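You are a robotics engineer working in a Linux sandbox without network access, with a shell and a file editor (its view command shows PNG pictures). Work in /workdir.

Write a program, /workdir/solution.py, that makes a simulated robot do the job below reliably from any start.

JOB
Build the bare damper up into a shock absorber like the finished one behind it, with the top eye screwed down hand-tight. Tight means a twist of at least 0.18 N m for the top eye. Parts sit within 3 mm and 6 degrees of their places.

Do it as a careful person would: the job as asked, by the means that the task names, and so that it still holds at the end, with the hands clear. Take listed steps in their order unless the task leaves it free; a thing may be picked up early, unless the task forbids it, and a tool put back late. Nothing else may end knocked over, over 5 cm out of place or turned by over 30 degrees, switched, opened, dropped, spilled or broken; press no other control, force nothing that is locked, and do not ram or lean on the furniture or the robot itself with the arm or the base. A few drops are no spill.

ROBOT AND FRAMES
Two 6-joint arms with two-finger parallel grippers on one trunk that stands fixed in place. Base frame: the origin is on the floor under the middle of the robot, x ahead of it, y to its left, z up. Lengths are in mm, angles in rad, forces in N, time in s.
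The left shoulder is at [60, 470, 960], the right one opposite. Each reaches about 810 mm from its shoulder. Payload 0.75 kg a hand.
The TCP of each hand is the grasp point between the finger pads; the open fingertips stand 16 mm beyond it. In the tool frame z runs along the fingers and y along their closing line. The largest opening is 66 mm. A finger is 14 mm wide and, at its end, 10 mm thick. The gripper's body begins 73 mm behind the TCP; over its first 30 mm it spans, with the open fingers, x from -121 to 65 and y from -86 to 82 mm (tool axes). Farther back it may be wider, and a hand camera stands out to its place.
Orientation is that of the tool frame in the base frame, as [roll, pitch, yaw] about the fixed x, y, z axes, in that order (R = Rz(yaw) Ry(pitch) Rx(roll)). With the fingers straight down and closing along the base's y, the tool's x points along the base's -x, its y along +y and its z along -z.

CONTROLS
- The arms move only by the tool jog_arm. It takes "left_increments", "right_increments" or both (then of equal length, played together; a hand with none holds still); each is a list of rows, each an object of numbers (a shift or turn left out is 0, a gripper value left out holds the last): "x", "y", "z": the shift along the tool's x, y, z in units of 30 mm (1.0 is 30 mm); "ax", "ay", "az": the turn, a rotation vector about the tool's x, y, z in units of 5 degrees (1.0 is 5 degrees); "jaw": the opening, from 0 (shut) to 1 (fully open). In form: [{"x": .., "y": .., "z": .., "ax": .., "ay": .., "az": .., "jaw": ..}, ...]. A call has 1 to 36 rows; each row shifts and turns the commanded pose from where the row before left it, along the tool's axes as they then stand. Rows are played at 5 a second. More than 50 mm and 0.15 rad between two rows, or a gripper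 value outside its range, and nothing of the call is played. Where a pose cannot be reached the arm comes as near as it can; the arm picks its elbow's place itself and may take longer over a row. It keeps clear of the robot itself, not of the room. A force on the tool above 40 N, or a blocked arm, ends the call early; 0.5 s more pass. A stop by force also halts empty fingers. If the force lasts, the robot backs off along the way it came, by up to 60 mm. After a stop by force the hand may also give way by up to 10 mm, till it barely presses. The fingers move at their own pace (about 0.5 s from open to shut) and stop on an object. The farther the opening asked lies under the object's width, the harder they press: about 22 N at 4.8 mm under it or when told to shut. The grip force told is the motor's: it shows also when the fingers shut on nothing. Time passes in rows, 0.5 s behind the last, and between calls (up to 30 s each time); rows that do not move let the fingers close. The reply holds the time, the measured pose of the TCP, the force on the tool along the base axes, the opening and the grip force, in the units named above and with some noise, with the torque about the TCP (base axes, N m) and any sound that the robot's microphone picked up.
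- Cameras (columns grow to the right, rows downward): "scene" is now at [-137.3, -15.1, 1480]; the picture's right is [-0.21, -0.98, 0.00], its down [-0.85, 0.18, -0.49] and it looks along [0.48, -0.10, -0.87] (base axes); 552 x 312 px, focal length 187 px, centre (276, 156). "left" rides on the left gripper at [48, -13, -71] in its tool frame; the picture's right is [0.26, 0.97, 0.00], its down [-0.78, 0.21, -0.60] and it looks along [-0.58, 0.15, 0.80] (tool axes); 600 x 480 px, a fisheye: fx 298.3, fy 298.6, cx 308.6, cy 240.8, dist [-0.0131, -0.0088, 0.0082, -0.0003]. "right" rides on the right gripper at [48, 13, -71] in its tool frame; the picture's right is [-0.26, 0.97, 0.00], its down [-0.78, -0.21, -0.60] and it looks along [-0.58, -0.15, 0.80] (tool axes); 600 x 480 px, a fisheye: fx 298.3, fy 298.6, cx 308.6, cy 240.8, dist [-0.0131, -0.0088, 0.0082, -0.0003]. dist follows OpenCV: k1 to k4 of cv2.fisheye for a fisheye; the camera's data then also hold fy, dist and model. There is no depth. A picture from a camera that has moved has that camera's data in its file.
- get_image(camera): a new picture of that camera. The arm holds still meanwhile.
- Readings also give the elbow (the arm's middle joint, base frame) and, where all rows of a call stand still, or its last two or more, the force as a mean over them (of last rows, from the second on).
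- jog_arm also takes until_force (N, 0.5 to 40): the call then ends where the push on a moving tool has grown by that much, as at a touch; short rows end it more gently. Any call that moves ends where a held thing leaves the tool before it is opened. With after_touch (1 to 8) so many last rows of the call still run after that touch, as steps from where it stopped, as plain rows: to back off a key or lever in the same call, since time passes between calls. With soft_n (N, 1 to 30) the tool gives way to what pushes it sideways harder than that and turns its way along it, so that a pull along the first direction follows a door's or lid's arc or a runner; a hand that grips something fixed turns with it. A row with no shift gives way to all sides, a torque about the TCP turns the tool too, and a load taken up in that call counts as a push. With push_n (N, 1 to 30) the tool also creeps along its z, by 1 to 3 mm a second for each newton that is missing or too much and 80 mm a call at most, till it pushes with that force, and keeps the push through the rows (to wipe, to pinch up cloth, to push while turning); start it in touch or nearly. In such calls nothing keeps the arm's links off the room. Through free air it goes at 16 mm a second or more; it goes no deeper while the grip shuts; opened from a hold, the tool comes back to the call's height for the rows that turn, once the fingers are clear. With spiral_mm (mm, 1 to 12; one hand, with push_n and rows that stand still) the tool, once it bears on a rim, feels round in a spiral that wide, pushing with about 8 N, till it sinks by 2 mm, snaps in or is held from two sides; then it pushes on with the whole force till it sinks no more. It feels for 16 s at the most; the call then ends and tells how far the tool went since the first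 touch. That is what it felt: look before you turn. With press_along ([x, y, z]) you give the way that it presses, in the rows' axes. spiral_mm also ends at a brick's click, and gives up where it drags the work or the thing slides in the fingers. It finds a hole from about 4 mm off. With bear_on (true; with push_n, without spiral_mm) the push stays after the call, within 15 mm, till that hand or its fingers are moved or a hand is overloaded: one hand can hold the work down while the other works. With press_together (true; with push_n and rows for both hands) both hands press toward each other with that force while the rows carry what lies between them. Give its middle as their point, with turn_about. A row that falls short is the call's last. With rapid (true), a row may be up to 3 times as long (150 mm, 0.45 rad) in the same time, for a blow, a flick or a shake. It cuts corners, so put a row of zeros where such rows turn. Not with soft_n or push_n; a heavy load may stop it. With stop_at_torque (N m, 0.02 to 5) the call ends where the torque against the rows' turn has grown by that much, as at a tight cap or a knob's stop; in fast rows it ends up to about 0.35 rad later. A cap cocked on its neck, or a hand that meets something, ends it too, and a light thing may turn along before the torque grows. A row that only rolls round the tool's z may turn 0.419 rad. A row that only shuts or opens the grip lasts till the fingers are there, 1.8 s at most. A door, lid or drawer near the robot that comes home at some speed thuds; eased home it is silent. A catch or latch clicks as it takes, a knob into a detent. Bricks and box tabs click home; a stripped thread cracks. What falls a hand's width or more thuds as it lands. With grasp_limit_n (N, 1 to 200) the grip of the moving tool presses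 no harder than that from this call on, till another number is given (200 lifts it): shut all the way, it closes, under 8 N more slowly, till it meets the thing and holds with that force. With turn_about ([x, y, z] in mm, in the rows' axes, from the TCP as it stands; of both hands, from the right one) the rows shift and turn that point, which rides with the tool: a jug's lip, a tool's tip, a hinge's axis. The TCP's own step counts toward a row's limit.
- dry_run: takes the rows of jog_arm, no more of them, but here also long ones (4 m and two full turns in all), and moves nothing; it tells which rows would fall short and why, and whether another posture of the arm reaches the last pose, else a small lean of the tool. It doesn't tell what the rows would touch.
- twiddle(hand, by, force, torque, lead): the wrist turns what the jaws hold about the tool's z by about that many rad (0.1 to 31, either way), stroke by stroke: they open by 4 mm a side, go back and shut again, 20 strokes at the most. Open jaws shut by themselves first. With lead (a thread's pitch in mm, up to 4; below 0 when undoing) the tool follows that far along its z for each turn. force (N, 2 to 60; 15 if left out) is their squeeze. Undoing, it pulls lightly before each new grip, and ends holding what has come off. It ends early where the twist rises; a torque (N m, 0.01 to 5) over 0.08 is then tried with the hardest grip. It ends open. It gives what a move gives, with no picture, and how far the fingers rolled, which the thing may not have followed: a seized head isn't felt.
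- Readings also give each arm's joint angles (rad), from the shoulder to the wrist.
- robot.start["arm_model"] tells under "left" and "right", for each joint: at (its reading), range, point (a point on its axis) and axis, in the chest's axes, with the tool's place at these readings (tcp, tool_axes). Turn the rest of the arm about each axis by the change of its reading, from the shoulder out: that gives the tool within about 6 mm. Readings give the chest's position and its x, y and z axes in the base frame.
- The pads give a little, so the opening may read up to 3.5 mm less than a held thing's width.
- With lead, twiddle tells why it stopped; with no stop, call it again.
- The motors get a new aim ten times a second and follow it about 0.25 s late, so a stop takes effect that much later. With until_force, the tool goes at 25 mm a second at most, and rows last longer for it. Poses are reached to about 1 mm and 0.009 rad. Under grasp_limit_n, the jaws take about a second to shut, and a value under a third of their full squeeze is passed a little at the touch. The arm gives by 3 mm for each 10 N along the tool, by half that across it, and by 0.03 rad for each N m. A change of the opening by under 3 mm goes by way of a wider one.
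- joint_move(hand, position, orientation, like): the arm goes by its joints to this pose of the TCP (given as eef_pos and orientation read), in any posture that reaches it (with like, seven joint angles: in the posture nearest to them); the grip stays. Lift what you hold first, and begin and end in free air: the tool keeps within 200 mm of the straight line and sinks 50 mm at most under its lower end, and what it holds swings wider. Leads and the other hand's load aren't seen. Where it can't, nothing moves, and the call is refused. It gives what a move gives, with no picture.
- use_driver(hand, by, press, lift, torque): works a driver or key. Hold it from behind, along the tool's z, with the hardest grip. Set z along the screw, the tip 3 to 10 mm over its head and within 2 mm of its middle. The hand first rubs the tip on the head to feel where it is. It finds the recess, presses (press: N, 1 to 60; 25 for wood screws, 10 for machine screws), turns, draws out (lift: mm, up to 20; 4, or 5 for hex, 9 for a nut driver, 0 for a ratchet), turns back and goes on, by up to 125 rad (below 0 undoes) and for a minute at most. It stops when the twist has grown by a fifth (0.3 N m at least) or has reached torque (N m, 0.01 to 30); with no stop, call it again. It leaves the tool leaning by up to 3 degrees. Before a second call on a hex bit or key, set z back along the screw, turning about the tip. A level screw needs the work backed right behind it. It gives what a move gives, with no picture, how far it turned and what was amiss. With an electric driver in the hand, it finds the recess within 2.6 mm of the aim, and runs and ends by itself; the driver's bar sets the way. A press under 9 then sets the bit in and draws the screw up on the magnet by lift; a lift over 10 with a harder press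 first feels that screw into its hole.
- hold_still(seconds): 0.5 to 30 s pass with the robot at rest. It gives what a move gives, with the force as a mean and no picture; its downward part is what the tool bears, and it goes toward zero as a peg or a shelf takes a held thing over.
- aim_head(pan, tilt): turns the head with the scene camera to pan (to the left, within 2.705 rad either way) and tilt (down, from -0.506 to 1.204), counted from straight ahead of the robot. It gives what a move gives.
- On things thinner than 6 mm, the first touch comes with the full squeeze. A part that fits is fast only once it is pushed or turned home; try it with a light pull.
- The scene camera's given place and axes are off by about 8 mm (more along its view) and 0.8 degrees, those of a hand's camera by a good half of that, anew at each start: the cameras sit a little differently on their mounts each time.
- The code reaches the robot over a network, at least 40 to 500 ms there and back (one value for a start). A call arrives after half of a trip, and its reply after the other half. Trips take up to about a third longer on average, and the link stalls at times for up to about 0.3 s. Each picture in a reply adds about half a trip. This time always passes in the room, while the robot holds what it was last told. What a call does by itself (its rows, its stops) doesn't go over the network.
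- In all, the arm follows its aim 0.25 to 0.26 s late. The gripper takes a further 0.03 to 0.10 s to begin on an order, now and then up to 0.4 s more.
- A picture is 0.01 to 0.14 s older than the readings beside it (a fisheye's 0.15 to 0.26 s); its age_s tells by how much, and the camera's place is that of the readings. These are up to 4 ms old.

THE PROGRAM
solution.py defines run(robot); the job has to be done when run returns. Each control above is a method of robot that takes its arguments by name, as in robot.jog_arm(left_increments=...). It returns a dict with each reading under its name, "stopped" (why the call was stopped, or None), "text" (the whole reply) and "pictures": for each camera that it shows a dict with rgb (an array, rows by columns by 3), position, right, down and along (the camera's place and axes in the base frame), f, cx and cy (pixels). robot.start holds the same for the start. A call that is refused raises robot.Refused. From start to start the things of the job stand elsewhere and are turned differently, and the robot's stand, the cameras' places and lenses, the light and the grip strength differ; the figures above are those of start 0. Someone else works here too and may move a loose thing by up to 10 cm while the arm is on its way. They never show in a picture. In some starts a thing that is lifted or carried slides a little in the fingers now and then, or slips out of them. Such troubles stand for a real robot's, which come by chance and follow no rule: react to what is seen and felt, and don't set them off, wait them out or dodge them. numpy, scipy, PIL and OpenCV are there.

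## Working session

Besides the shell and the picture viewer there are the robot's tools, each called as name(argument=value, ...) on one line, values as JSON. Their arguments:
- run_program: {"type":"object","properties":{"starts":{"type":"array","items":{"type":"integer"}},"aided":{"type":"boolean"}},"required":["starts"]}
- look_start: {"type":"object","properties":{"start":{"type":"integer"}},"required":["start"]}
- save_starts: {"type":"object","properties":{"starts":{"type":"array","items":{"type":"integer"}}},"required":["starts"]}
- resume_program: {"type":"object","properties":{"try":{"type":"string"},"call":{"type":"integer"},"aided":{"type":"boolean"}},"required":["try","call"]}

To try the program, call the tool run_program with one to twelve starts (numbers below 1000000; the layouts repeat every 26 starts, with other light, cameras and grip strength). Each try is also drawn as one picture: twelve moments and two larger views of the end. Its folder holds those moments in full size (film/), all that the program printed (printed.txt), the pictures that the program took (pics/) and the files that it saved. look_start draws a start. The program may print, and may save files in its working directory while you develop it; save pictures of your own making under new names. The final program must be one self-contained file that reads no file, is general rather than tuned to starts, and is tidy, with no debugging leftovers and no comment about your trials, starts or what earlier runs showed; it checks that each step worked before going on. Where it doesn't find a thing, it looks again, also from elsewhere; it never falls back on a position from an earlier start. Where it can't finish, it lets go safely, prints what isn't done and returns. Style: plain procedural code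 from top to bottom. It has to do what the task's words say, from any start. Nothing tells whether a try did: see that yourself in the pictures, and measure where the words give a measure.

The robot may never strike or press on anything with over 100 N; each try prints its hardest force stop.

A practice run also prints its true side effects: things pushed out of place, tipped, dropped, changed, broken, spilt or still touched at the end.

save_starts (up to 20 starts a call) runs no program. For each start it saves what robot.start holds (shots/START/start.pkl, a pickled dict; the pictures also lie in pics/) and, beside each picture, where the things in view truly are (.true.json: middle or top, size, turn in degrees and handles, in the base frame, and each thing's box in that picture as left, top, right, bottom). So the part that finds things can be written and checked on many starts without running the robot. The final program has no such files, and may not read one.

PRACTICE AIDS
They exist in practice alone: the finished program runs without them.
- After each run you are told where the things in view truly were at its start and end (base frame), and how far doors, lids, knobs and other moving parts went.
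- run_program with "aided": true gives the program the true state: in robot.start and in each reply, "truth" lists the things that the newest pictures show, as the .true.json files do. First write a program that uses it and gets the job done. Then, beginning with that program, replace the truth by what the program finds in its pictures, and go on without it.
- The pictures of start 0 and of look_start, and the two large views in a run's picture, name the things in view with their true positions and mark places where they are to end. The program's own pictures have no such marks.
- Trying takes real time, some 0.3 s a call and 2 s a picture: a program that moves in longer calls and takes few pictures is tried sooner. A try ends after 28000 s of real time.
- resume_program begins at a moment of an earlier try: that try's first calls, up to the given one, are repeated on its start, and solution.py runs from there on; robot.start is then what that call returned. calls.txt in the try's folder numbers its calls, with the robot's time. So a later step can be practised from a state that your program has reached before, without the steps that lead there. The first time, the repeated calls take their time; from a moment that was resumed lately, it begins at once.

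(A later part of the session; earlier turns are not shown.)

```bash
cd /workdir; cat src/a_geom.py
```

```text
"""Build the bare damper up into a shock absorber: collar, bump stop, spring, cap and top eye.

Lengths are in mm and angles in rad. Poses are 4 x 4 matrices. The damper is fixed to the table, so it
serves as the landmark against which the joint errors of both arms are measured from their pictures.
"""
from types import SimpleNamespace

import cv2
import numpy as np
from scipy.spatial.transform import Rotation

X, Y, Z = np.eye(3)
TABLE = 730.0
WORK_MIDDLE = np.array([340, 0, TABLE])  # the middle of what the arms reach
DECK_EDGE, DECK_TOP = 172, 834  # the robot's own deck
SIDE = {"right": 1, "left": -1}

now = SimpleNamespace()  # what the program knows at the moment; run() fills it


class Unfinished(Exception):
    """A step did not work; the text tells what is amiss."""


class Lost(Unfinished):
    """The held part is no longer between the fingers."""

    def __init__(self, name, hand):
        super().__init__(f"the {name} has left the fingers")
        self.name, self.hand = name, hand


class Blocked(Unfinished):
    """The hand has not got where it was sent."""

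    def __init__(self, hand):
        super().__init__(f"the {hand} hand is held up on its way")
        self.hand = hand


# ---------------------------------------------------------------- poses

def turn(vector):
    return cv2.Rodrigues(np.array(vector, float))[0]


def pose(place=(0, 0, 0), axes=np.eye(3)):
    result = np.eye(4)
    result[:3, :3], result[:3, 3] = axes, place
    return result


def inverse(frame):
    return pose(-frame[:3, :3].T @ frame[:3, 3], frame[:3, :3].T)


def carry(frame, points):
    return points @ frame[:3, :3].T + frame[:3, 3]


def nudge(twist):
    """The pose made of a shift and a rotation vector."""
    return pose(twist[:3], turn(twist[3:]))


def twist_of(frame):
    return np.r_[frame[:3, 3], Rotation.from_matrix(frame[:3, :3]).as_rotvec()]


def raised(frame, height):
    return pose(height * Z) @ frame


def leaning(tilt, heading):
    """Tool axes with the fingers down, their tips swung out by tilt toward heading."""
    return turn(heading * Z) @ turn((np.pi - tilt) * Y)


def bearing(vector):
    return np.arctan2(vector[1], vector[0])


def wrapped(angle):
    return (angle + np.pi) % (2 * np.pi) - np.pi


def unit(vectors):
    return vectors / np.maximum(np.linalg.norm(vectors, axis=-1, keepdims=True), 1e-9)


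def box_points(xs, ys, zs):
    ticks = [np.linspace(low, high, int(abs(high - low) / 13) + 2) for low, high in (xs, ys, zs)]
    return np.stack(np.meshgrid(*ticks), -1).reshape(-1, 3)


# ---------------------------------------------------------------- the arms

UPPER_ARM, ELBOW_SET, FOREARM, WRIST_TO_TCP = 300.0, 60.0, 300.0, 200.0
LINKS = np.array([0 * Z, UPPER_ARM * Z + ELBOW_SET * X, FOREARM * Z, 0 * Z, 0 * Z, WRIST_TO_TCP * Z])
JOINT_AXES = (Z, Y, Y, Z, Y, Z)
JOINT_LOW = np.array([-2.9, -1.7, 0.3, -2.0, 0.25, -3.0])
JOINT_HIGH = np.array([2.9, 1.215, 2.9, 2.0, 2.15, 3.0])
# How far an arm may be off: six joint zeros, the shoulder's shift and lean, the tool's shift and lean.
ARM_DOUBT = np.array([0.05] * 6 + [30, 30, 6, 0.008, 0.008] + [1, 1, 1, 0.005, 0.005])


def shoulder(hand):
    return np.array([60.0, -470.0 * SIDE[hand], 960.0])


def read_joints(hand):
    side = SIDE[hand]
    return np.array(now.reading[hand + "_joint angles"])[[0, 1, 3, 4, 5, 6]] * [side, 1, 1, side, 1, side]


def chain(joints):
    """The poses of all links of a faultless arm, from its shoulder."""
    frames = [np.eye(4)]
    for angle, axis, link in zip(joints, JOINT_AXES, LINKS):
        axes = turn(angle * axis)
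        frames.append(frames[-1] @ pose(axes @ link, axes))
    return frames


def arm_ends(hand, errors):
    return (pose(shoulder(hand) + errors[6:9], turn([*errors[9:11], 0])),
            pose(errors[11:14], turn([*errors[14:16], 0])))


def tool_pose(hand, joints=None, errors=None):
    """Where the tool truly is at these joint readings (by default the present ones)."""
    joints = read_joints(hand) if joints is None else joints
    errors = now.errors[hand] if errors is None else errors
    foot, tip = arm_ends(hand, errors)
    return foot @ chain(joints + errors[:6])[-1] @ tip


def joints_for(hand, tool):
    """The joint readings that truly bring the tool to this pose, or as near as the stretched arm comes."""
    foot, tip = arm_ends(hand, now.errors[hand])
    flange = inverse(foot) @ tool @ inverse(tip)
    wrist = flange[:3, 3] - WRIST_TO_TCP * flange[:3, 2]
    upper, crook = np.hypot(UPPER_ARM, ELBOW_SET), np.arctan2(ELBOW_SET, UPPER_ARM)
    bend = np.arccos(np.clip((wrist @ wrist - upper ** 2 - FOREARM ** 2) / (2 * upper * FOREARM), -1, 1))
    slope = np.arctan2(np.hypot(*wrist[:2]), wrist[2])
    slope -= np.arctan2(FOREARM * np.sin(bend), upper + FOREARM * np.cos(bend))
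    rest = (turn(bearing(wrist) * Z) @ turn((slope + bend) * Y)).T @ flange[:3, :3]
    joints = [bearing(wrist), slope - crook, bend + crook, bearing(rest[:, 2]),
              np.arccos(np.clip(rest[2, 2], -1, 1)), np.arctan2(rest[2, 1], -rest[2, 0])]
    return wrapped(joints - now.errors[hand][:6])


def slack(hand, tool):
    """By how much (rad) the joint nearest to its limit stays inside it at this pose."""
    joints = joints_for(hand, tool)
    bend = joints[2] + now.errors[hand][2] - JOINT_LOW[2]
    return min(bend, (joints - JOINT_LOW).min(), (JOINT_HIGH - joints).min())
```

```bash
cd /workdir; cat src/d_move.py src/e_start.py
```

```text
# ---------------------------------------------------------------- keeping the hand clear

FINGER_BULK = np.vstack([box_points((-4, 10), (0, 9), (3, 16)), box_points((-10, 17), (0, 18), (-20, -10)),
                         box_points((-22, 30), (3, 27), (-71, -35))])
HAND_BULK = np.vstack([box_points((-14, 22), (-77, 77), (-84, -71)), box_points((-28, 28), (-77, 77), (-96, -85)),
                       box_points((-37, -24), (-15, 15), (-90, -82)), box_points((-106, -24), (-24, 24), (-135, -91)),
                       box_points((-117, -107), (-24, 24), (-120, -104)),
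                       box_points((-37, 22), (-37, 37), (-220, -103))])
CAMERA_BULK = np.vstack([box_points((28, 45), (6, 20), (-88, -78)), box_points((46, 66), (0, 25), (-90, -66))])
FOREARM_RADIUS = 25


def forearm(hand, joints):
    """Points on the line from the elbow to the wrist."""
    foot, links = arm_ends(hand, now.errors[hand])[0], chain(joints + now.errors[hand][:6])
    return carry(foot, np.linspace(links[2][:3, 3], links[3][:3, 3], 15))


def bulk(hand, gap):
    return np.vstack([*on_fingers(FINGER_BULK, gap), HAND_BULK, CAMERA_BULK * [1, SIDE[hand], 1]])


def deck_clearance(points):
    return np.maximum(points[:, 0] - DECK_EDGE, points[:, 2] - DECK_TOP).min()


def clearance(points, things):
    """The least distance of these points from the cylinders and from the robot's deck."""
    aside = np.linalg.norm(points[:, None, :2] - things[:, :2], axis=2) - things[:, 2]
    above = points[:, 2:] - things[:, 3]
    return min(np.maximum(aside, above).min(), deck_clearance(points))


def within_reach(hand, tool):
    """The pose, drawn in toward the shoulder as far as the arm needs."""
    inward = unit((shoulder(hand) - tool[:3, 3]) * [1, 1, 0])
    for distance in range(0, 400, 5):
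        joints = joints_for(hand, pose(distance * inward) @ tool)
        if joints[1] < JOINT_HIGH[1] and min(joints[2], joints[2] + now.errors[hand][2]) > JOINT_LOW[2]:
            break
    return pose(distance * inward) @ tool


def leaned(hand, tool, pivot):
    """The pose, leaned outward about pivot by up to 4 degrees where the arm would be all but straight."""
    axis = np.cross(unit((pivot - shoulder(hand)) * [1, 1, 0]), Z)
    for lean in np.linspace(0, 0.07, 15):
        result = pose(pivot, turn(lean * axis)) @ pose(-pivot) @ tool
        if joints_for(hand, result)[2] + min(now.errors[hand][2], 0) > 0.45:
            break
    return result


# ---------------------------------------------------------------- moving

# How far the command must be ahead of each joint to turn it backward or forward, against friction and weight.
LEADS = np.array([[-0.0055, -0.036, -0.016, -0.003, -0.003, -0.005], [0.0055, -0.01, -0.001, 0.003, 0.003, 0.005]])
SAG = LEADS.mean(0)


def opening(hand):
    return now.reading[hand + "_gripper_width"]


def holds(hand, name):
    low, high = PARTS[name].widths
    return low < opening(hand) < high


def held_frame(hand):
    return tool_pose(hand) @ now.held.pose


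def row(twist=np.zeros(6)):
    values = np.r_[twist[:3] / 30, np.degrees(twist[3:]) / 5]
    return dict(zip(("x", "y", "z", "ax", "ay", "az"), map(float, values)))


def jog(hand, rows, **options):
    """Play rows. True if they all ran; if not, the robot's command starts anew from where the arm is."""
    for first in range(0, len(rows), 36):
        now.reading = now.robot.jog_arm(**{hand + "_increments": rows[first:first + 36]}, **options)
        ran = not now.reading["stopped"] and not any("out of reach" in key for key in now.reading)
        if not ran:
            now.command[hand], now.adrift[hand] = read_joints(hand), True
            note("  jog", hand, options, now.reading["stopped"], extras(now.reading))  # DBG
        if now.held and not holds(hand, now.held.name):
            name, now.last_seen[now.held.name], now.held = now.held.name, held_frame(hand)[:3, 3], None
            set_fingers(hand, grip_gap(name))  # they may have shut on the rod
            raise Lost(name, hand)
        if not ran:
            return False
    return True


def anchor(hand):
    """Rows only shift the robot's command, so after a stop or a push it is set outright, in free air."""
    tool = pose(shoulder(hand)) @ chain(now.command[hand])[-1]
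    try:
        now.reading = now.robot.joint_move(hand=hand, position=tool[:3, 3].tolist(),
                                           orientation=Rotation.from_matrix(tool[:3, :3]).as_euler("xyz").tolist(),
                                           like=list(now.reading[hand + "_joint angles"]))
        now.adrift[hand] = False
    except now.robot.Refused as refusal:
        print("The command is left as it stands:", refusal)


def follow(hand, postures, pace, gap=None, **options):
    """Command the arm through these joint postures, by at most pace mm a row; near the end set the fingers to gap."""
    frames = [chain(now.command[hand])[-1]]
    for start, end in zip([now.command[hand], *postures], postures):
        length = np.linalg.norm(chain(end)[-1][:3, 3] - chain(start)[-1][:3, 3])
        swing = np.abs(end - start)[:5].sum() + abs(end[5] - start[5])
        count = int(max(length / pace, swing / 0.14)) + 1
        frames += [chain(joints)[-1] for joints in np.linspace(start, end, count + 1)[1:]]
    rows = [row(twist_of(inverse(start) @ end)) for start, end in zip(frames, frames[1:])] + [row()]
    if gap is not None:
        rows[-4:][0]["jaw"] = min(gap / 66, 1.0)
    now.command[hand] = postures[-1]
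    return jog(hand, rows, **options)


def straight(hand, start, end):
    """Joint postures along the straight way between two poses."""
    swing = twist_of(inverse(start) @ end)[3:]
    count = int(np.linalg.norm(end[:3, 3] - start[:3, 3]) / 20) + 1
    return [joints_for(hand, within_reach(hand, pose(start[:3, 3] + share * (end[:3, 3] - start[:3, 3]),
                                                     start[:3, :3] @ turn(share * swing))))
            for share in np.linspace(0, 1, count + 1)[1:]]


def glide(hand, target, pace=5, free=True, **options):
    """Go straight to a pose nearby.

    The joints stick, so each is commanded ahead by the lead that it needed when it last turned that way freely.
    """
    leads, start = now.leads[hand], read_joints(hand)
    lead, stuck_at, way, postures = now.command[hand] - start, start, np.zeros(6, int), []
    for joints in straight(hand, tool_pose(hand), target):
        moving = np.abs(joints - stuck_at) > 0.0025
        way = np.where(moving, joints > stuck_at, way)
        lead, last_lead = np.where(moving, leads[way, range(6)], lead), lead
        postures += [stuck_at + lead] * bool(np.abs(lead - last_lead).max() > 0.005) + [joints + lead]
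        stuck_at = np.where(moving, joints, stuck_at)
    at_rest = np.r_[joints[0] + leads[:, 0].mean(), postures[-1][1:]]
    ran = follow(hand, postures + [at_rest], pace, **options)
    if ran and free and not now.adrift[hand]:
        usual, telling = LEADS[way, range(6)], (joints - start) * (2 * way - 1) > [0.004] + [0.012] * 5
        needed = np.clip(postures[-1] - read_joints(hand), usual - 0.012, usual + 0.012)
        leads[way, range(6)] += telling * 0.5 * (needed - leads[way, range(6)])
    if VERBOSE: note("  glide", hand, np.r_[tool_pose(hand)[:3, 3] - target[:3, 3], twist_of(tool_pose(hand) @ inverse(target))[3:]] * DEG, now.reading[hand + "_contact_force"], ((joints - start) * 1000).round().astype(int), ((read_joints(hand) - joints) * 1000).round().astype(int))  # DBG
    return ran


def upward(hand, tool, height):
    """Joint postures from a pose straight up. The wrist stays as it is where it cannot keep the tool's lean."""
    postures = [joints_for(hand, within_reach(hand, tool))]
    for joints in straight(hand, tool, raised(tool, height)):
        if not JOINT_LOW[4] < joints[4] < JOINT_HIGH[4] or np.abs(joints - postures[-1])[3:].max() > 0.5:
            joints[3:] = postures[-1][3:]
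        postures.append(joints)
    return postures


def route(hand, goal):
    """Joint postures that lead up, across over everything, and down to goal."""
    start, things, points = tool_pose(hand), pillars(), bulk(hand, 66)[::2]
    if now.held:
        points = np.vstack([points, carry(now.held.pose, ends(now.held.name))])
    best = (-np.inf, None)
    for level in range(int(TABLE) + 145, 1150, 25):
        rise = upward(hand, start, max(level - start[2, 3], 0))[1:]
        fall = upward(hand, goal, max(level - goal[2, 3], 20))[::-1]
        swept = [carry(tool_pose(hand, joints), points) for joints in np.linspace(rise[-1], fall[0], 16)]
        room = min(min(clearance(cloud, things), cloud[:, 2].min() - TABLE) for cloud in swept)
        if room > best[0]:
            best = (room, rise + fall)
        if room > 30:
            break
    note("  route", hand, level, best[0])  # DBG
    return [joints + SAG for joints in best[1]]


def travel(hand, goal, gap=None):
    """Bring the hand to goal from above, with the other hand parked."""
    for other in SIDE:
        if other != hand:
            park(other)
    now.parked[hand] = False
    for tries_left in (2, 1, 0):
        if follow(hand, route(hand, goal), 25 if now.held else 35, gap):
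            break
        if not tries_left or any(word in str(now.reading["stopped"]) for word in ("force", "blocked")):
            raise Blocked(hand)
    if now.adrift[hand]:
        anchor(hand)


def come_down(hand, target, **options):
    """Glide down to a pose, and see that nothing holds the hand up."""
    glide(hand, target, **options)
    note("came down to", tool_pose(hand)[2, 3] - target[2, 3])  # DBG
    if tool_pose(hand)[2, 3] > target[2, 3] + 8:
        raise Blocked(hand)


def rest_pose(hand):
    """High up in front of the hand's own shoulder."""
    return pose(shoulder(hand) + [270, 40 * SIDE[hand], 140], leaning(0, 0))


def park(hand):
    if not now.parked[hand]:
        now.parked[hand] = any(follow(hand, route(hand, rest_pose(hand)), 40, 66) for _ in range(3))


def set_fingers(hand, gap):
    jog(hand, [dict(row(), jaw=min(gap / 66, 1.0)), row()])


def viewpoint(hand, target, slant, distance, swing=0.0):
    """A free pose from which the hand's camera sees target, looking down at slant from the vertical."""
    heading = bearing(target - shoulder(hand))
    options = []
    for extra in (0, 0.4, -0.4, 0.8, -0.8, 1.3, -1.3):
        for lift in (0, 40, 80, 140):
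            for tilt in (slant - 0.3, slant - 0.5, 0):
                eye = target - distance * leaning(slant, heading + swing + extra)[:, 2] + lift * Z
                axes = leaning(tilt, heading + swing + extra)
                tool = within_reach(hand, pose(eye - axes @ now.mount[hand][:3, 3], axes))
                room = clearance(carry(tool, bulk(hand, 66)), pillars())
                blind = hidden(screens(), target[None], eye).any() and room_at(target) > 0
                trouble = 20 * max(0.05 - slack(hand, tool), 0) + max(35 - room, 0) / 5 + blind
                options.append((trouble + abs(extra) / 2 + lift / 150 + abs(slant - 0.3 - tilt), tool))
                if options[-1][0] < 0.01:
                    return tool
    return min(options, key=lambda option: option[0])[1]


# ---------------------------------------------------------------- choosing a grip

TILTS = np.radians([0, 12, 22, 32, 40])
ALL_ROUND = np.radians(np.arange(0, 360, 12))
WORK_AREA = 320  # farther from the damper other things may stand, so the hand rather stays high there
IMPOSSIBLE = 1000  # the awkwardness of a pose that is out of reach or not clear of the things


def holding_pose(name, place, tilt, heading):
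    """The tool pose that holds a part which stands at place."""
    axes = leaning(tilt, heading)
    pad, lowest = axes @ PARTS[name].pad, axes @ [8, 0, 15.7]
    return pose(place - [pad[0], pad[1], lowest[2]] + PARTS[name].tips * Z, axes)


def grip_gap(name):
    """How wide the fingers open around a part."""
    return min(PARTS[name].widths[1] + 20, 66)


def awkwardness(hand, tool, rise, gap, things):
    """How bad a pose is that the hand comes down to from rise above it; one where it was held up before is bad.

    The robot guards its deck by the joints' readings, so the hand must also be clear of it as they place it.
    """
    leeway = min(slack(hand, tool), slack(hand, raised(tool, rise)))
    if leeway < -0.05:
        return 2 * IMPOSSIBLE
    points, joints = carry(tool, bulk(hand, gap)), joints_for(hand, tool)
    room = min(clearance(points, things), clearance(forearm(hand, joints), things) - FOREARM_RADIUS,
               carry(tool, np.vstack([HAND_BULK, CAMERA_BULK]))[:, 2].min() - TABLE,
               deck_clearance(carry(pose(shoulder(hand)) @ chain(joints)[-1] @ inverse(tool), points)))
    strayed = (np.linalg.norm(points[:, :2] - now.damper[:2, 3], axis=1) * (points[:, 2] < TABLE + 105)).max()
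    stretch = max(0.95 - joints_for(hand, raised(tool, rise))[2], 0)
    bumps = sum(np.linalg.norm(bump[:2, 3] - tool[:2, 3]) < 30 and np.trace(bump[:3, :3].T @ tool[:3, :3]) > 2.6
                for bump in now.bumps)
    return (IMPOSSIBLE * (leeway < 0 or room < 3 or bumps > 1) + 30 * bumps + (max(22 - room, 0) / 7) ** 2
            + 6 * max(0.25 - leeway, 0) + 4 * stretch + max(strayed - WORK_AREA, 0) / 20
            + 0.5 * abs(joints[3]) + 0.15 * abs(joints[5]))


def least_awkward(hand, tools, rise, gap, things):
    return min(((awkwardness(hand, tool, rise, gap, things), tool) for tool in tools), key=lambda pair: pair[0])


def pick_pose(hand, name, frame, tilt):
    """The best way for this hand to take a part at frame with this tilt, as (awkwardness, tool pose)."""
    def best_of(headings):
        tools = [holding_pose(name, frame[:3, 3], tilt, bearing(frame[:, 0]) + heading) for heading in headings]
        return least_awkward(hand, tools, 45, grip_gap(name), pillars(name))

    if name != "top eye":
        return best_of(ALL_ROUND)
    on_flats, on_rounds = best_of((0, np.pi)), best_of((np.pi / 2, -np.pi / 2))
    return on_flats if on_flats[0] < on_rounds[0] + 0.7 else (on_rounds[0] + 0.7, on_rounds[1])


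def hover_pose(hand, name, tilt):
    """The best way for this hand to hold a part over the rod with this tilt, as (awkwardness, tool pose)."""
    place = now.damper[:3, 3] + (ROD_TIP + 20) * Z
    outward = bearing(place - shoulder(hand))
    tools = [holding_pose(name, place, tilt, outward + swing) for swing in (0, 0.4, -0.4, 0.8, -0.8, 1.3, -1.3)]
    drop = ROD_TIP + 20 - max(PARTS[name].seat, ROD_TIP - 90 - PARTS[name].tips)
    cost, tool = least_awkward(hand, [raised(tool, -drop) for tool in tools], drop, grip_gap(name),
                               pillars(name)[4 + len(now.fitted):])
    return cost, raised(tool, drop)


def setting_pose(hand, name, grip, rest, frames):
    """The best way to leave a part, held at grip, with this rest in one of these frames: (awkwardness, tool pose)."""
    things = pillars(name)
    free = [frame for frame in frames if clearance(carry(frame @ rest, ends(name)), things) > 8]
    return least_awkward(hand, [frame @ rest @ inverse(grip) for frame in free or frames], 45, grip_gap(name), things)


def cheapest(plans):
    return min(plans, key=lambda plan: plan.cost)


def fitting_plan(name):
    """The best hand, tilt and tool pose for taking a standing part and putting it on with the same grip."""
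    plans = []
    for hand in SIDE:
        for tilt in TILTS:
            taking, tool = pick_pose(hand, name, now.loose[name], tilt)
            cost = taking + hover_pose(hand, name, tilt)[0] + 2 * tilt + 0.3 * now.parked[hand]
            plans.append(SimpleNamespace(cost=cost, hand=hand, tilt=tilt, tool=tool))
    return cheapest(plans)


def lying_grips(name, leans, skews=(0,)):
    """Tool poses across a lying part, counted from its frame; the tips lean toward its foot, either way round."""
    ways = [leaning(side * lean, skew + (side < 0) * np.pi) for lean in leans for skew in skews for side in (1, -1)]
    height = max(carry(now.rest[name], PARTS[name].height / 2 * Z)[2], 11)
    return [pose(height * Z - axes @ FINGER_END, axes) for axes in ways]


def moving_plans(name, starts, grips, rest, frames):
    """For a part lying at each of starts, the best hand and grip for leaving it with this rest in one of frames."""
    things = pillars(name)
    ways = [(hand, grip, setting_pose(hand, name, inverse(grip) @ now.rest[name], rest, frames)[0])
            for hand in SIDE for grip in grips]
    return [cheapest(SimpleNamespace(cost=awkwardness(hand, start @ grip, 45, grip_gap(name), things) + leaving,
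                                     hand=hand, start=start, tool=start @ grip) for hand, grip, leaving in ways)
            for start in starts]


# ---------------------------------------------------------------- looking over the table

def begin(robot):
    now.robot, now.reading = robot, robot.start
    now.robot = Counted(robot)  # DBG
    now.command = {hand: read_joints(hand) + SAG for hand in SIDE}
    now.adrift = {hand: True for hand in SIDE}
    now.leads = {hand: LEADS.copy() for hand in SIDE}
    now.parked = {hand: False for hand in SIDE}
    now.errors = {hand: np.zeros(len(ARM_DOUBT)) for hand in SIDE}
    now.doubt = {hand: np.eye(len(ARM_DOUBT)) for hand in SIDE}
    now.mount = {hand: drawn_mount(hand) for hand in SIDE}
    now.mount_score = {hand: 0.0 for hand in SIDE}
    now.sightings = {hand: [] for hand in SIDE}
    now.damper, now.held, now.finished = None, None, []
    now.loose, now.rest, now.fitted, now.last_seen, now.stood = {}, {}, {}, {}, {}
    now.bumps, now.red_spots = [], []


def find_damper():
    """Find the damper and the finished shock roughly, with the head camera; the hand cameras confirm them later."""
    for hand in SIDE:
        now.parked[hand] = follow(hand, straight(hand, tool_pose(hand), rest_pose(hand)), 40, 66)
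        anchor(hand)
    best_score = 0.9
    for pan, tilt in ((0, 0.9), (0.3, 1.0), (-0.3, 0.8), (0, 0.8)):
        now.reading = now.robot.aim_head(pan=pan, tilt=tilt)
        view = take_picture("scene")
        keep_view(view)  # DBG
        damper, score = search([view], PROBES["damper"], WORK_MIDDLE, 280, 1)[0]
        note("scene damper", damper[:3, 3], score)  # DBG
        if score > best_score:
            now.damper, best_score = damper, score
            now.finished = [search([view], PROBES["finished"], damper[:3, 3], 420, 1)[0][0]]
        if score > 1.2:
            return
    if now.damper is None:
        raise Unfinished("the damper is not to be seen")


def find_finished(views):
    for frame, score in search(views, PROBES["finished"], now.damper[:3, 3], 420, 4):
        note("finished", frame[:3, 3], score)  # DBG
        if score > 0.9 and np.linalg.norm(frame[:3, 3] - now.damper[:3, 3]) > 100:
            shape = DAMPER + [piece for name in ("collar", "cap")
                              for piece in placed(pose(PARTS[name].seat * Z), SHAPES[name])]
            guesses = [frame @ pose((x, y, 0), now.damper[:3, :3]) for x in (-10, 10) for y in (-10, 10)]
            found, score, _ = best_fit(views, shape + post(24, 52, 167, "core"), guesses, 2 * ON_TABLE,
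                                       (5, 3, 2, 1.5, 1, 0.8))
            note("finished", twist_of(inverse(now.damper) @ found) * DEG, score)  # DBG
            now.finished = [pose(found[:3, 3], now.damper[:3, :3])]
            return


def measure_arm(hand):
    """Look at the damper from several sides, which calibrates the arm. Gives the views."""
    views = []
    for slant, distance, swing in ((0.4, 410, 0), (0.66, 340, 0.7), (0.66, 340, -0.7), (0.7, 270, 0),
                                   (0.3, 440, 0.3), (0.55, 330, -0.3), (0.5, 300, 0.4)):
        travel(hand, viewpoint(hand, now.damper[:3, 3] + 60 * Z, slant, distance, swing), 66)
        view = look(hand)
        if sight_damper(view):
            views.append(view)
        if len(views) == 4:
            return views
    raise Unfinished(f"the {hand} camera does not find the damper")


def survey():
    """Calibrate both arms and find the parts in the same pictures."""
    find_damper()
    views = measure_arm("left") + measure_arm("right")
    find_finished(views)
    for name in ("spring", "bump stop", "cap", "collar", "top eye"):
        locate(name, views, now.damper[:3, 3], PART_RANGE, may_lie=False)
```

```bash
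cd /workdir; cat src/f_work.py
```

```text
# ---------------------------------------------------------------- taking a part

def find_again(name):
    """Look for a part around where it was last seen and then all over, from several places and with both hands."""
    middle = now.damper[:3, 3]
    last = np.r_[now.last_seen.get(name, middle)[:2], TABLE]
    views = []
    for place, slant, distance, swing, span in ((last, 0.4, 330, 0, 150), (last, 0.55, 330, 0.9, 220),
                                                (middle, 0.5, 400, -0.9, PART_RANGE)):
        for hand in sorted(SIDE, key=lambda hand: np.linalg.norm(place - shoulder(hand))):
            travel(hand, viewpoint(hand, place, slant, distance, swing), 66)
            views.append(look(hand))
            sight_damper(views[-1])
            if locate(name, views, place, span):
                return
    if not locate(name, views, middle, PART_RANGE, least=0.6):
        raise Unfinished(f"the {name} is not to be seen")


def look_closely(hand, name):
    """Correct the pose of a loose part from just above it. False if it, or one beside it, is not as it was."""
    view, before = look(hand), dict(now.loose)
    for other, frame in before.items():
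        rest, near = now.rest[other], np.linalg.norm(frame[:2, 3] - before[name][:2, 3]) < 150
        if other == name or near and in_sight(view, frame @ rest, other) > 0.9:
            headings = HEADINGS[other] if other == "spring" and not lies(rest) else (0,)
            found, score = fit_part(other, [view], frame, rest, headings)
            note("close look", other, twist_of(inverse(frame) @ found) * DEG, score)  # DBG
            doubted = other == name and (score < 0.55 or name in DISCS)
            match = doubted and best_match(name, [view], frame[:3, 3], 45)
            if match and abs(match[1][2, 2] - rest[2, 2]) > 0.1:
                now.loose[name], now.rest[name] = match[:2]
                return False
            if score < (0.42 if other == name else 0.25):
                forget(other)
            elif other == name:
                now.loose[name] = found
    return len(now.loose) == len(before)


def spring_has_moved(wanted):
    """Whether the head camera shows the spring, which is tall enough to meet the hand, at a new place.

    If so it is forgotten. The picture is coarse, so each such place counts only once.
    """
    if wanted == "spring" or "spring" not in now.loose:
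        return False
    view, place = take_picture("scene"), now.loose["spring"][:3, 3]
    least = max(search([view], PROBES["spring"], place, 15, 1)[0][1] + 0.3, 0.8)
    for frame, colour in search([view], PROBES["spring"], place, 130, 3):
        spot = frame[:3, 3]
        note("head: spring", spot - place, colour, least)  # DBG
        new = all(np.linalg.norm(spot - old) > 25 for old in now.red_spots)
        if colour > least and new and room_at(spot, "spring") > 0:
            now.red_spots.append(spot)
            forget("spring")
            return True
    return False


def pick(hand, name, planned):
    """Grip a loose part in about the planned tool pose. True if the hand then holds it."""
    part, expected = PARTS[name], now.loose[name]
    on_table, round_about = expected[2, 3] < TABLE + 20, name != "top eye" and abs(now.rest[name][2, 2]) > 0.9
    if spring_has_moved(name):
        return False
    travel(hand, raised(planned, part.height - part.tips + 45), grip_gap(name))
    if spring_has_moved(name):
        return False
    for height in (part.height - part.tips + 8, 6):
        if on_table and not look_closely(hand, name):
            return False
        frame = pose(now.loose[name][:3, 3], expected[:3, :3]) if round_about else now.loose[name]
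        tool = frame @ inverse(expected) @ planned
        come_down(hand, raised(tool, height))
    come_down(hand, tool, pace=3, free=False)
    set_fingers(hand, 0)
    note("gripped", name, opening(hand), now.reading[hand + "_gripper_force"])  # DBG
    if not holds(hand, name):
        set_fingers(hand, grip_gap(name))
        forget(name)
        return False
    centred = inverse(tool_pose(hand)) @ now.loose.pop(name)
    centred[1, 3] = 0
    now.held = SimpleNamespace(name=name, hand=hand, taken=centred @ now.rest[name], pose=centred @ now.rest[name])
    if on_table and not (lies(now.rest[name]) and name in now.stood):
        now.stood[name] = frame[:3, 3]
    if not on_table:
        draw_off(hand)
    return True


def all_round(place):
    return [pose(place, turn(heading * Z)) for heading in ALL_ROUND]


def setting_grip():
    """How the held part lies in the fingers, leaving aside any spin about its own axis."""
    if now.held.name in DISCS:
        return now.held.taken
    return now.held.pose @ pose(axes=turn(-twist_of(inverse(now.held.taken) @ now.held.pose)[5] * Z))


def put_down(rest, frames):
    """Set the held part on the table with this rest in the handiest of these frames, or else as it was taken."""
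    name, hand = now.held.name, now.held.hand
    cost, tool = setting_pose(hand, name, setting_grip(), rest, frames)
    if cost >= IMPOSSIBLE:
        rest = now.rest[name]
        cost, tool = setting_pose(hand, name, setting_grip(), rest, frames + free_frames())
        note("=== put down as taken", name, cost)  # DBG
    if cost >= IMPOSSIBLE:
        raise Unfinished(f"there is no room to put the {name} down")
    frame = tool @ setting_grip() @ inverse(rest)
    travel(hand, raised(tool, 35))
    if name not in DISCS:
        look_at_held(hand)
        corrected = frame @ rest @ inverse(setting_grip())
        if awkwardness(hand, corrected, 35, grip_gap(name), pillars()) < IMPOSSIBLE:
            tool = corrected
    glide(hand, raised(tool, 8))
    glide(hand, raised(tool, -2), 3, free=False)
    miss = (tool_pose(hand) - tool)[:3, 3]
    note("put down", name, miss, cost)  # DBG
    if np.hypot(*miss[:2]) > 20 or miss[2] > 40:  # a part that has slid in the fingers meets the table early
        raise Blocked(hand)
    now.held, now.loose[name], now.rest[name] = None, frame, rest
    set_fingers(hand, grip_gap(name))


def stand_up(name):
    """Stand up a fallen part; where that is awkward, first lay it in a handier direction. False if no hand can."""
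    raising = lying_grips(name, (0.55, 0.65, 0.8))
    turning = lying_grips(name, (-0.7, -0.35, 0, 0.35, 0.7), (-0.6, 0, 0.6) if name == "top eye" else (0,))
    for reluctance in (6, 40):
        frame, rest = now.loose[name], now.rest[name]
        spots = all_round(frame[:3, 3]) + all_round(now.stood.get(name, frame[:3, 3]))
        direct, *later = moving_plans(name, [frame] + spots, raising, STANDING, spots)
        least = min(plan.cost for plan in later)
        handy = [spot for spot, plan in zip(spots, later) if plan.cost <= least + 2]
        detour = moving_plans(name, [frame], turning, rest, handy)[0]
        note("=== stand up", name, direct.cost, direct.hand, detour.cost, detour.hand, least)  # DBG
        if min(direct.cost, detour.cost + least) >= IMPOSSIBLE:
            return False
        plan, goal = direct, (STANDING, spots)
        if direct.cost > detour.cost + least + reluctance:
            plan, goal = detour, (rest, handy)
        if not pick(plan.hand, name, plan.tool):
            break
        put_down(*goal)
        if plan is direct:
            break
    return True


def free_frames(without=None):
    """Frames in all headings at free places of the table near the damper."""
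    places = carry(now.damper, np.array([(x, y, 0) for x in (-40, 50, 140) for y in (-180, -115, -50, 50, 115, 170)]))
    return [frame for place in places if room_at(place, without) > 65 for frame in all_round(place)[::3]]


def tip_over(name):
    """Right a fallen disc. False if no hand can.

    Near the table the hand cannot turn it all the way, so it is turned past its balance and let go as low as may be.
    """
    frame, frames = now.loose[name], free_frames(name)
    starts = all_round(frame[:3, 3]) if now.rest[name] is UPSIDE_DOWN else [frame]
    grips = lying_grips(name, (0, 0.35, 0.6, 0.7, 0.78, 0.88))
    if not frames:
        return False
    for height in (30, 44, 54):
        plan = cheapest(moving_plans(name, starts, grips, tipped(1.1, 9, height), frames))
        note("=== tip over", name, height, plan.cost, plan.hand, (inverse(plan.start) @ plan.tool)[:3, 2], plan.tool[2, 0])  # DBG
        if plan.cost < IMPOSSIBLE:
            now.loose[name] = plan.start
            if pick(plan.hand, name, plan.tool):
                put_down(tipped(1.1, 9, height), frames)
                forget(name)
            return True
    return False


def shift_aside(name):
    """Move a part, as it stands or lies, to a free place near the damper. False if no hand can.

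    One that stands at the very end of the reach is taken with the fingertips, a little short of its middle.
    """
    frames, rest = free_frames(), now.rest[name]
    if not frames:
        return False
    headings = CLOCK[::3] if name == "top eye" else ALL_ROUND[::2]
    ways = [[holding_pose(name, np.zeros(3), tilt, heading) for tilt in (0, 0.4, 0.7, 0.82) for heading in headings],
            [holding_pose(name, turn(heading * Z) @ X * -11, 0.82, heading) for heading in ALL_ROUND]]
    if lies(rest):
        ways = [lying_grips(name, (-0.7, -0.35, 0, 0.35, 0.7), CLOCK[:6] if rest is UPSIDE_DOWN else (0,))]
    for grips in ways:
        plan = moving_plans(name, [now.loose[name]], grips, rest, frames)[0]
        note("=== shift aside", name, plan.cost, plan.hand)  # DBG
        if plan.cost < IMPOSSIBLE:
            if pick(plan.hand, name, plan.tool):
                put_down(rest, frames)
            return True
    return False


def take(name):
    """Find a part and grip it upright, making room for that where needed. Gives the hand and the grip's tilt."""
    for _ in range(8):
        for other in 2 * list(PARTS):
            if other not in now.loose and other not in now.fitted:
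                find_again(other)
        if name not in now.loose:
            continue
        apart = {other: np.linalg.norm((frame - now.loose[name])[:3, 3]) for other, frame in now.loose.items()}
        nearest = [other for other in sorted(apart, key=apart.get) if apart[other] < 190]
        if lies(now.rest[name]):
            possible = tip_over(name) if name in DISCS else stand_up(name)
        else:
            plan = fitting_plan(name)
            possible = plan.cost < IMPOSSIBLE
            note("=== plan", name, plan.cost, plan.hand, np.degrees(plan.tilt), np.degrees(bearing(-plan.tool[:, 0])))  # DBG
            if possible and pick(plan.hand, name, plan.tool):
                return plan.hand, plan.tilt
        if not possible and not any(shift_aside(other) for other in nearest[:2]):
            raise Unfinished(f"no hand gets at the {name}")
    raise Unfinished(f"the fingers do not get hold of the {name}")


def look_at_held(hand):
    """Measure how the part lies in the fingers; it may swing about their closing line or slide. Gives the view."""
    name, before = now.held.name, now.held.pose
    view = look(hand)
    tool, pad = view["pose"] @ inverse(now.mount[hand]), pose(PARTS[name].pad)
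    pivot, to_part = (inverse(before) @ pad)[:3, 3], before[:3, :3].T
    spread = [np.r_[to_part @ shift, 0, 0, 0] for shift in np.diag([3, 0.7, 3])]
    spread += [np.r_[np.cross(pivot, to_part @ swing), to_part @ swing] for swing in np.diag([0.015, 0.06, 0.015])]
    spread += [np.r_[0, 0, 0, 0, 0, 0.15 if name == "spring" else 0.02]]
    best_merit = 0.3
    for swing, slide in ((0, 0), (0.2, 0), (-0.2, 0), (0, 12), (0, 24)):
        guess = raised(tool @ pad @ pose(axes=turn(swing * Y)) @ inverse(pad) @ before, -slide)
        found, score, _ = fit([view], SHAPES[name], guess, np.array(spread).T, (10, 7, 5, 3, 2, 1.5, 1, 0.8))
        merit = score - 0.5 * np.linalg.norm(twist_of(inverse(tool @ before) @ found)[3:5]) - 0.002 * slide
        if merit > best_merit:
            best_merit, now.held.pose = merit, inverse(tool) @ found
    overlay(view, SHAPES[name], tool @ now.held.pose)  # DBG
    note("in hand", name, twist_of(inverse(before) @ now.held.pose) * DEG, now.held.pose[:3, 3], best_merit, opening(hand))  # DBG
    view["screens"] = placed(tool @ now.held.pose, post(PARTS[name].radius + 1, 0, PARTS[name].height, "core"))
    return view


# ---------------------------------------------------------------- putting a part on

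def foot_height(hand):
    return held_frame(hand)[2, 3] - TABLE


def off_axis(hand):
    return np.linalg.norm(held_frame(hand)[:2, 3] - now.damper[:2, 3])


def over_rod(hand, height, ahead=0.0):
    """The tool pose that has the held part upright on the damper's axis, its foot at this height.

    ahead shifts the part away from the wrist.
    """
    axes = held_frame(hand)[:3, :3]
    foot = now.damper[:3, 3] + height * Z + ahead * unit(np.cross(tool_pose(hand)[:3, 1], Z))
    return leaned(hand, pose(foot, turn(np.cross(axes[:, 2], Z)) @ axes) @ inverse(now.held.pose), foot)


def lowest_foot(hand):
    """How far down the held part can be carried before it is seated or the rod would meet the gripper."""
    rod = pillars()[3:4]
    heights = np.arange(PARTS[now.held.name].seat, ROD_TIP, 2)
    return next(height for height in heights if clearance(carry(over_rod(hand, height), HAND_BULK), rod) > 5)


def aim(hand, height, ahead=0.0):
    """Bring the held part's foot down to this height over the damper, again if need be, till it is well met."""
    allowance = np.zeros(3)
    for tolerance, gain in ((1.0, 0.3), (1.3, 0.7), (1.6, 0.7), (2, 0)):
        glide(hand, pose(allowance) @ over_rod(hand, height + 10, ahead))
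        target = over_rod(hand, height, ahead)
        glide(hand, pose(allowance) @ target)
        miss = (held_frame(hand) - target @ now.held.pose)[:3, 3] * [1, 1, 0]
        note("aimed", miss)  # DBG
        if abs(miss @ target[:3, 1]) < tolerance and np.linalg.norm(miss) < tolerance + 0.8:
            return
        allowance -= gain * miss


def where(hand, tag):  # DBG
    f = held_frame(hand); away = unit(np.cross(tool_pose(hand)[:3, 1], Z)); R = np.array([away, np.cross(Z, away), Z])  # DBG
    note("   ", tag, "foot", R @ (f[:3, 3] - now.damper[:3, 3]), "tip", np.degrees(-R @ f[:3, 2])[:2], "F", R @ now.reading[hand + "_contact_force"])  # DBG


def wiggle_down(hand, height, ahead=0.0, swings=(0.016, 0.016)):
    """Sink slowly till the held part's foot would be at this height, while the wrist swings it round a little."""
    start = now.command[hand]
    way = joints_for(hand, over_rod(hand, height, ahead)) - read_joints(hand)
    shares = np.linspace(0, 1, 35)[1:, None]
    phases, fading = np.arange(len(shares)) * np.pi / 3, np.minimum(np.minimum(shares, 1 - shares) * 8, 1)
    postures = start + shares * way
    postures[:, 3:5] += fading * swings * np.column_stack([np.cos(phases), np.sin(phases)])
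    follow(hand, list(postures), 25)


def well_held():
    """Whether the part still lies in the fingers much as it was taken."""
    shift = twist_of(inverse(now.held.taken) @ now.held.pose)
    pad = np.array(PARTS[now.held.name].pad)
    grip = carry(inverse(now.held.pose), pad) - carry(inverse(now.held.taken), pad)
    return np.linalg.norm(shift[3:5]) < 0.17 and np.linalg.norm(grip) < 7


def enter(hand, name):
    """Work the held part over the edge that it has to pass. True if it went in."""
    part = PARTS[name]
    if name == "top eye":
        aim(hand, part.gate + 3, -1.5)
        where(hand, "aim")  # DBG
        wiggle_down(hand, part.gate - 3, -1.5, (0.01, 0.004))
        if foot_height(hand) > part.gate - 2:
            wiggle_down(hand, part.gate - 5, 1.5, (0.014, 0.006))
    else:
        aim(hand, part.gate + 3)
    where(hand, "aim")  # DBG
    for _ in range(2):
        wiggle_down(hand, part.gate - 10)
        where(hand, "wiggled")  # DBG
        look_at_held(hand)
        where(hand, "seen")  # DBG
        if off_axis(hand) > 3.5 or held_frame(hand)[2, 2] < np.cos(0.16):
            return False
        if foot_height(hand) < part.gate - 6:
            break
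    return foot_height(hand) < part.gate - 4.5


def carry_down(hand):
    """Lower the held part along the damper's axis, a stretch at a time, and feel for the way where it sticks."""
    goal, allowance = lowest_foot(hand), np.zeros(3)
    while foot_height(hand) > goal + 4:
        before = foot_height(hand)
        aimed = max(before - 22, goal - 2)
        glide(hand, pose(allowance) @ over_rod(hand, aimed), 4, free=False)
        allowance -= 0.4 * (held_frame(hand) - now.damper)[:3, 3] * [1, 1, 0]
        where(hand, "down")  # DBG
        if foot_height(hand) > aimed + 6:
            wiggle_down(hand, max(aimed, foot_height(hand) - 8))
            look_at_held(hand)
            where(hand, "felt")  # DBG
            if foot_height(hand) > max(before - 3, goal + 4):
                return False
    return True


def draw_off(hand):
    """Lift the held part till it is over the edge that it has to pass."""
    glide(hand, raised(tool_pose(hand), PARTS[now.held.name].gate + 18 - foot_height(hand)), free=False)
    if now.adrift[hand]:
        anchor(hand)


def put_on(hand, name, tilt):
    """Thread the held part onto the damper and carry it down as far as the hand can. True if that worked."""
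    travel(hand, hover_pose(hand, name, tilt)[1])
    sight_damper(look_at_held(hand))
    for _ in range(4):
        if not well_held():
            break
        if name == "collar":
            glide(hand, over_rod(hand, PARTS[name].gate + 19), 8)
            sight_damper(look_at_held(hand))
        if (name == "spring" or enter(hand, name)) and carry_down(hand):
            return True
        draw_off(hand)
        sight_damper(look_at_held(hand))
    return False


def put_back():
    """Stand the held part where it last stood on the table, if the grip allows."""
    hand = now.held.hand
    if off_axis(hand) < 15:
        glide(hand, raised(tool_pose(hand), max(ROD_TIP + 18 - foot_height(hand), 0)), free=False)
    put_down(STANDING, all_round(now.stood[now.held.name]))


def let_go(hand):
    """Open the fingers and lift them clear of the rod."""
    name, now.held = now.held.name, None
    set_fingers(hand, grip_gap(name))
    tool = tool_pose(hand)
    glide(hand, raised(tool, max(TABLE + ROD_TIP + 45 - tool[2, 3], 45)), 12, free=False)


def seated(name, frame, height):
    """Whether a part's pose, counted from the damper's, is upright on its axis at this height.

    A picture may show the whole stack a little high or low, so the height may also count from the part below.
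    """
    below = [seen[2, 3] - PARTS[other].seat for other, seen in now.fitted.items() if other != name][-1:]
    miss = min(abs(frame[2, 3] - height - offset) for offset in [0.7] + below)
    return miss < 3.3 and np.hypot(*frame[:2, 3]) < 3.5 and frame[2, 2] > np.cos(0.08)


def find_on_damper(hand, name, height):
    """Look at the damper from the side for a part that should be at this height.

    Gives its pose counted from the damper's, or None if it is not on it.
    """
    part, best, best_score = PARTS[name], None, 0.45
    upright = [now.damper @ pose(height * Z, turn(heading * Z)) for heading in HEADINGS.get(name, (0,))]
    higher = [raised(frame, rise) for frame in upright for rise in np.arange(9, part.gate - height + 6, 9)]
    for swing in (0, 0.7, -0.7):
        now.fitted[name] = pose(height * Z)
        travel(hand, viewpoint(hand, now.damper[:3, 3] + (height / 2 + 50) * Z, 0.85, 200, swing), 66)
        del now.fitted[name]
        view = look(hand)
        view["screens"] = placed(upright[0], post(part.radius + 1, 0, part.height, "core"))
        sight_damper(view)
        view["screens"] = placed(now.damper, DAMPER)
        for guesses, tilt, handicap in ((upright, 0.02, 0), (higher, 0.1, 0.03)):
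            found, score, _ = best_fit([view], SHAPES[name], guesses, np.diag([1, 1, 4, tilt, tilt, 0.25]))
            note("seat", name, twist_of(inverse(now.damper) @ found) * DEG, score)  # DBG
            if guesses is upright: overlay(view, SHAPES[name], found)  # DBG
            if score - handicap > best_score:
                best, best_score = inverse(now.damper) @ found, score - handicap
        if best_score > 0.52 and seated(name, best, height):
            break
    return best


def heed_bump(hand):
    """Note where the hand was held up. If it is empty, take none of the parts on the table for granted."""
    now.bumps.append(tool_pose(hand))
    for name, frame in list(now.loose.items()):
        if frame[2, 3] < TABLE + 20 and not now.held:
            forget(name)


def install(name):
    """Bring a part to its place on the damper, and see that it is there."""
    for _ in range(8):
        try:
            if now.held:
                put_back()
            hand, tilt = take(name)
            if not put_on(hand, name, tilt):
                continue
            now.last_seen[name] = held_frame(hand)[:3, 3]
            let_go(hand)
        except Blocked as bump:
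            print(f"Looking again, as {bump}.")
            heed_bump(bump.hand)
            continue
        except Lost as loss:
            print(f"Looking again, as {loss}.")
            hand = loss.hand
            if loss.name != name or np.linalg.norm(now.last_seen[name][:2] - now.damper[:2, 3]) > 25:
                continue
        frame = find_on_damper(hand, name, PARTS[name].seat)
        if frame is not None and seated(name, frame, PARTS[name].seat):
            now.fitted[name] = frame
            return
        if frame is not None:
            now.loose[name], now.rest[name] = now.damper @ frame, STANDING
    raise Unfinished(f"the {name} does not go onto the damper")
```

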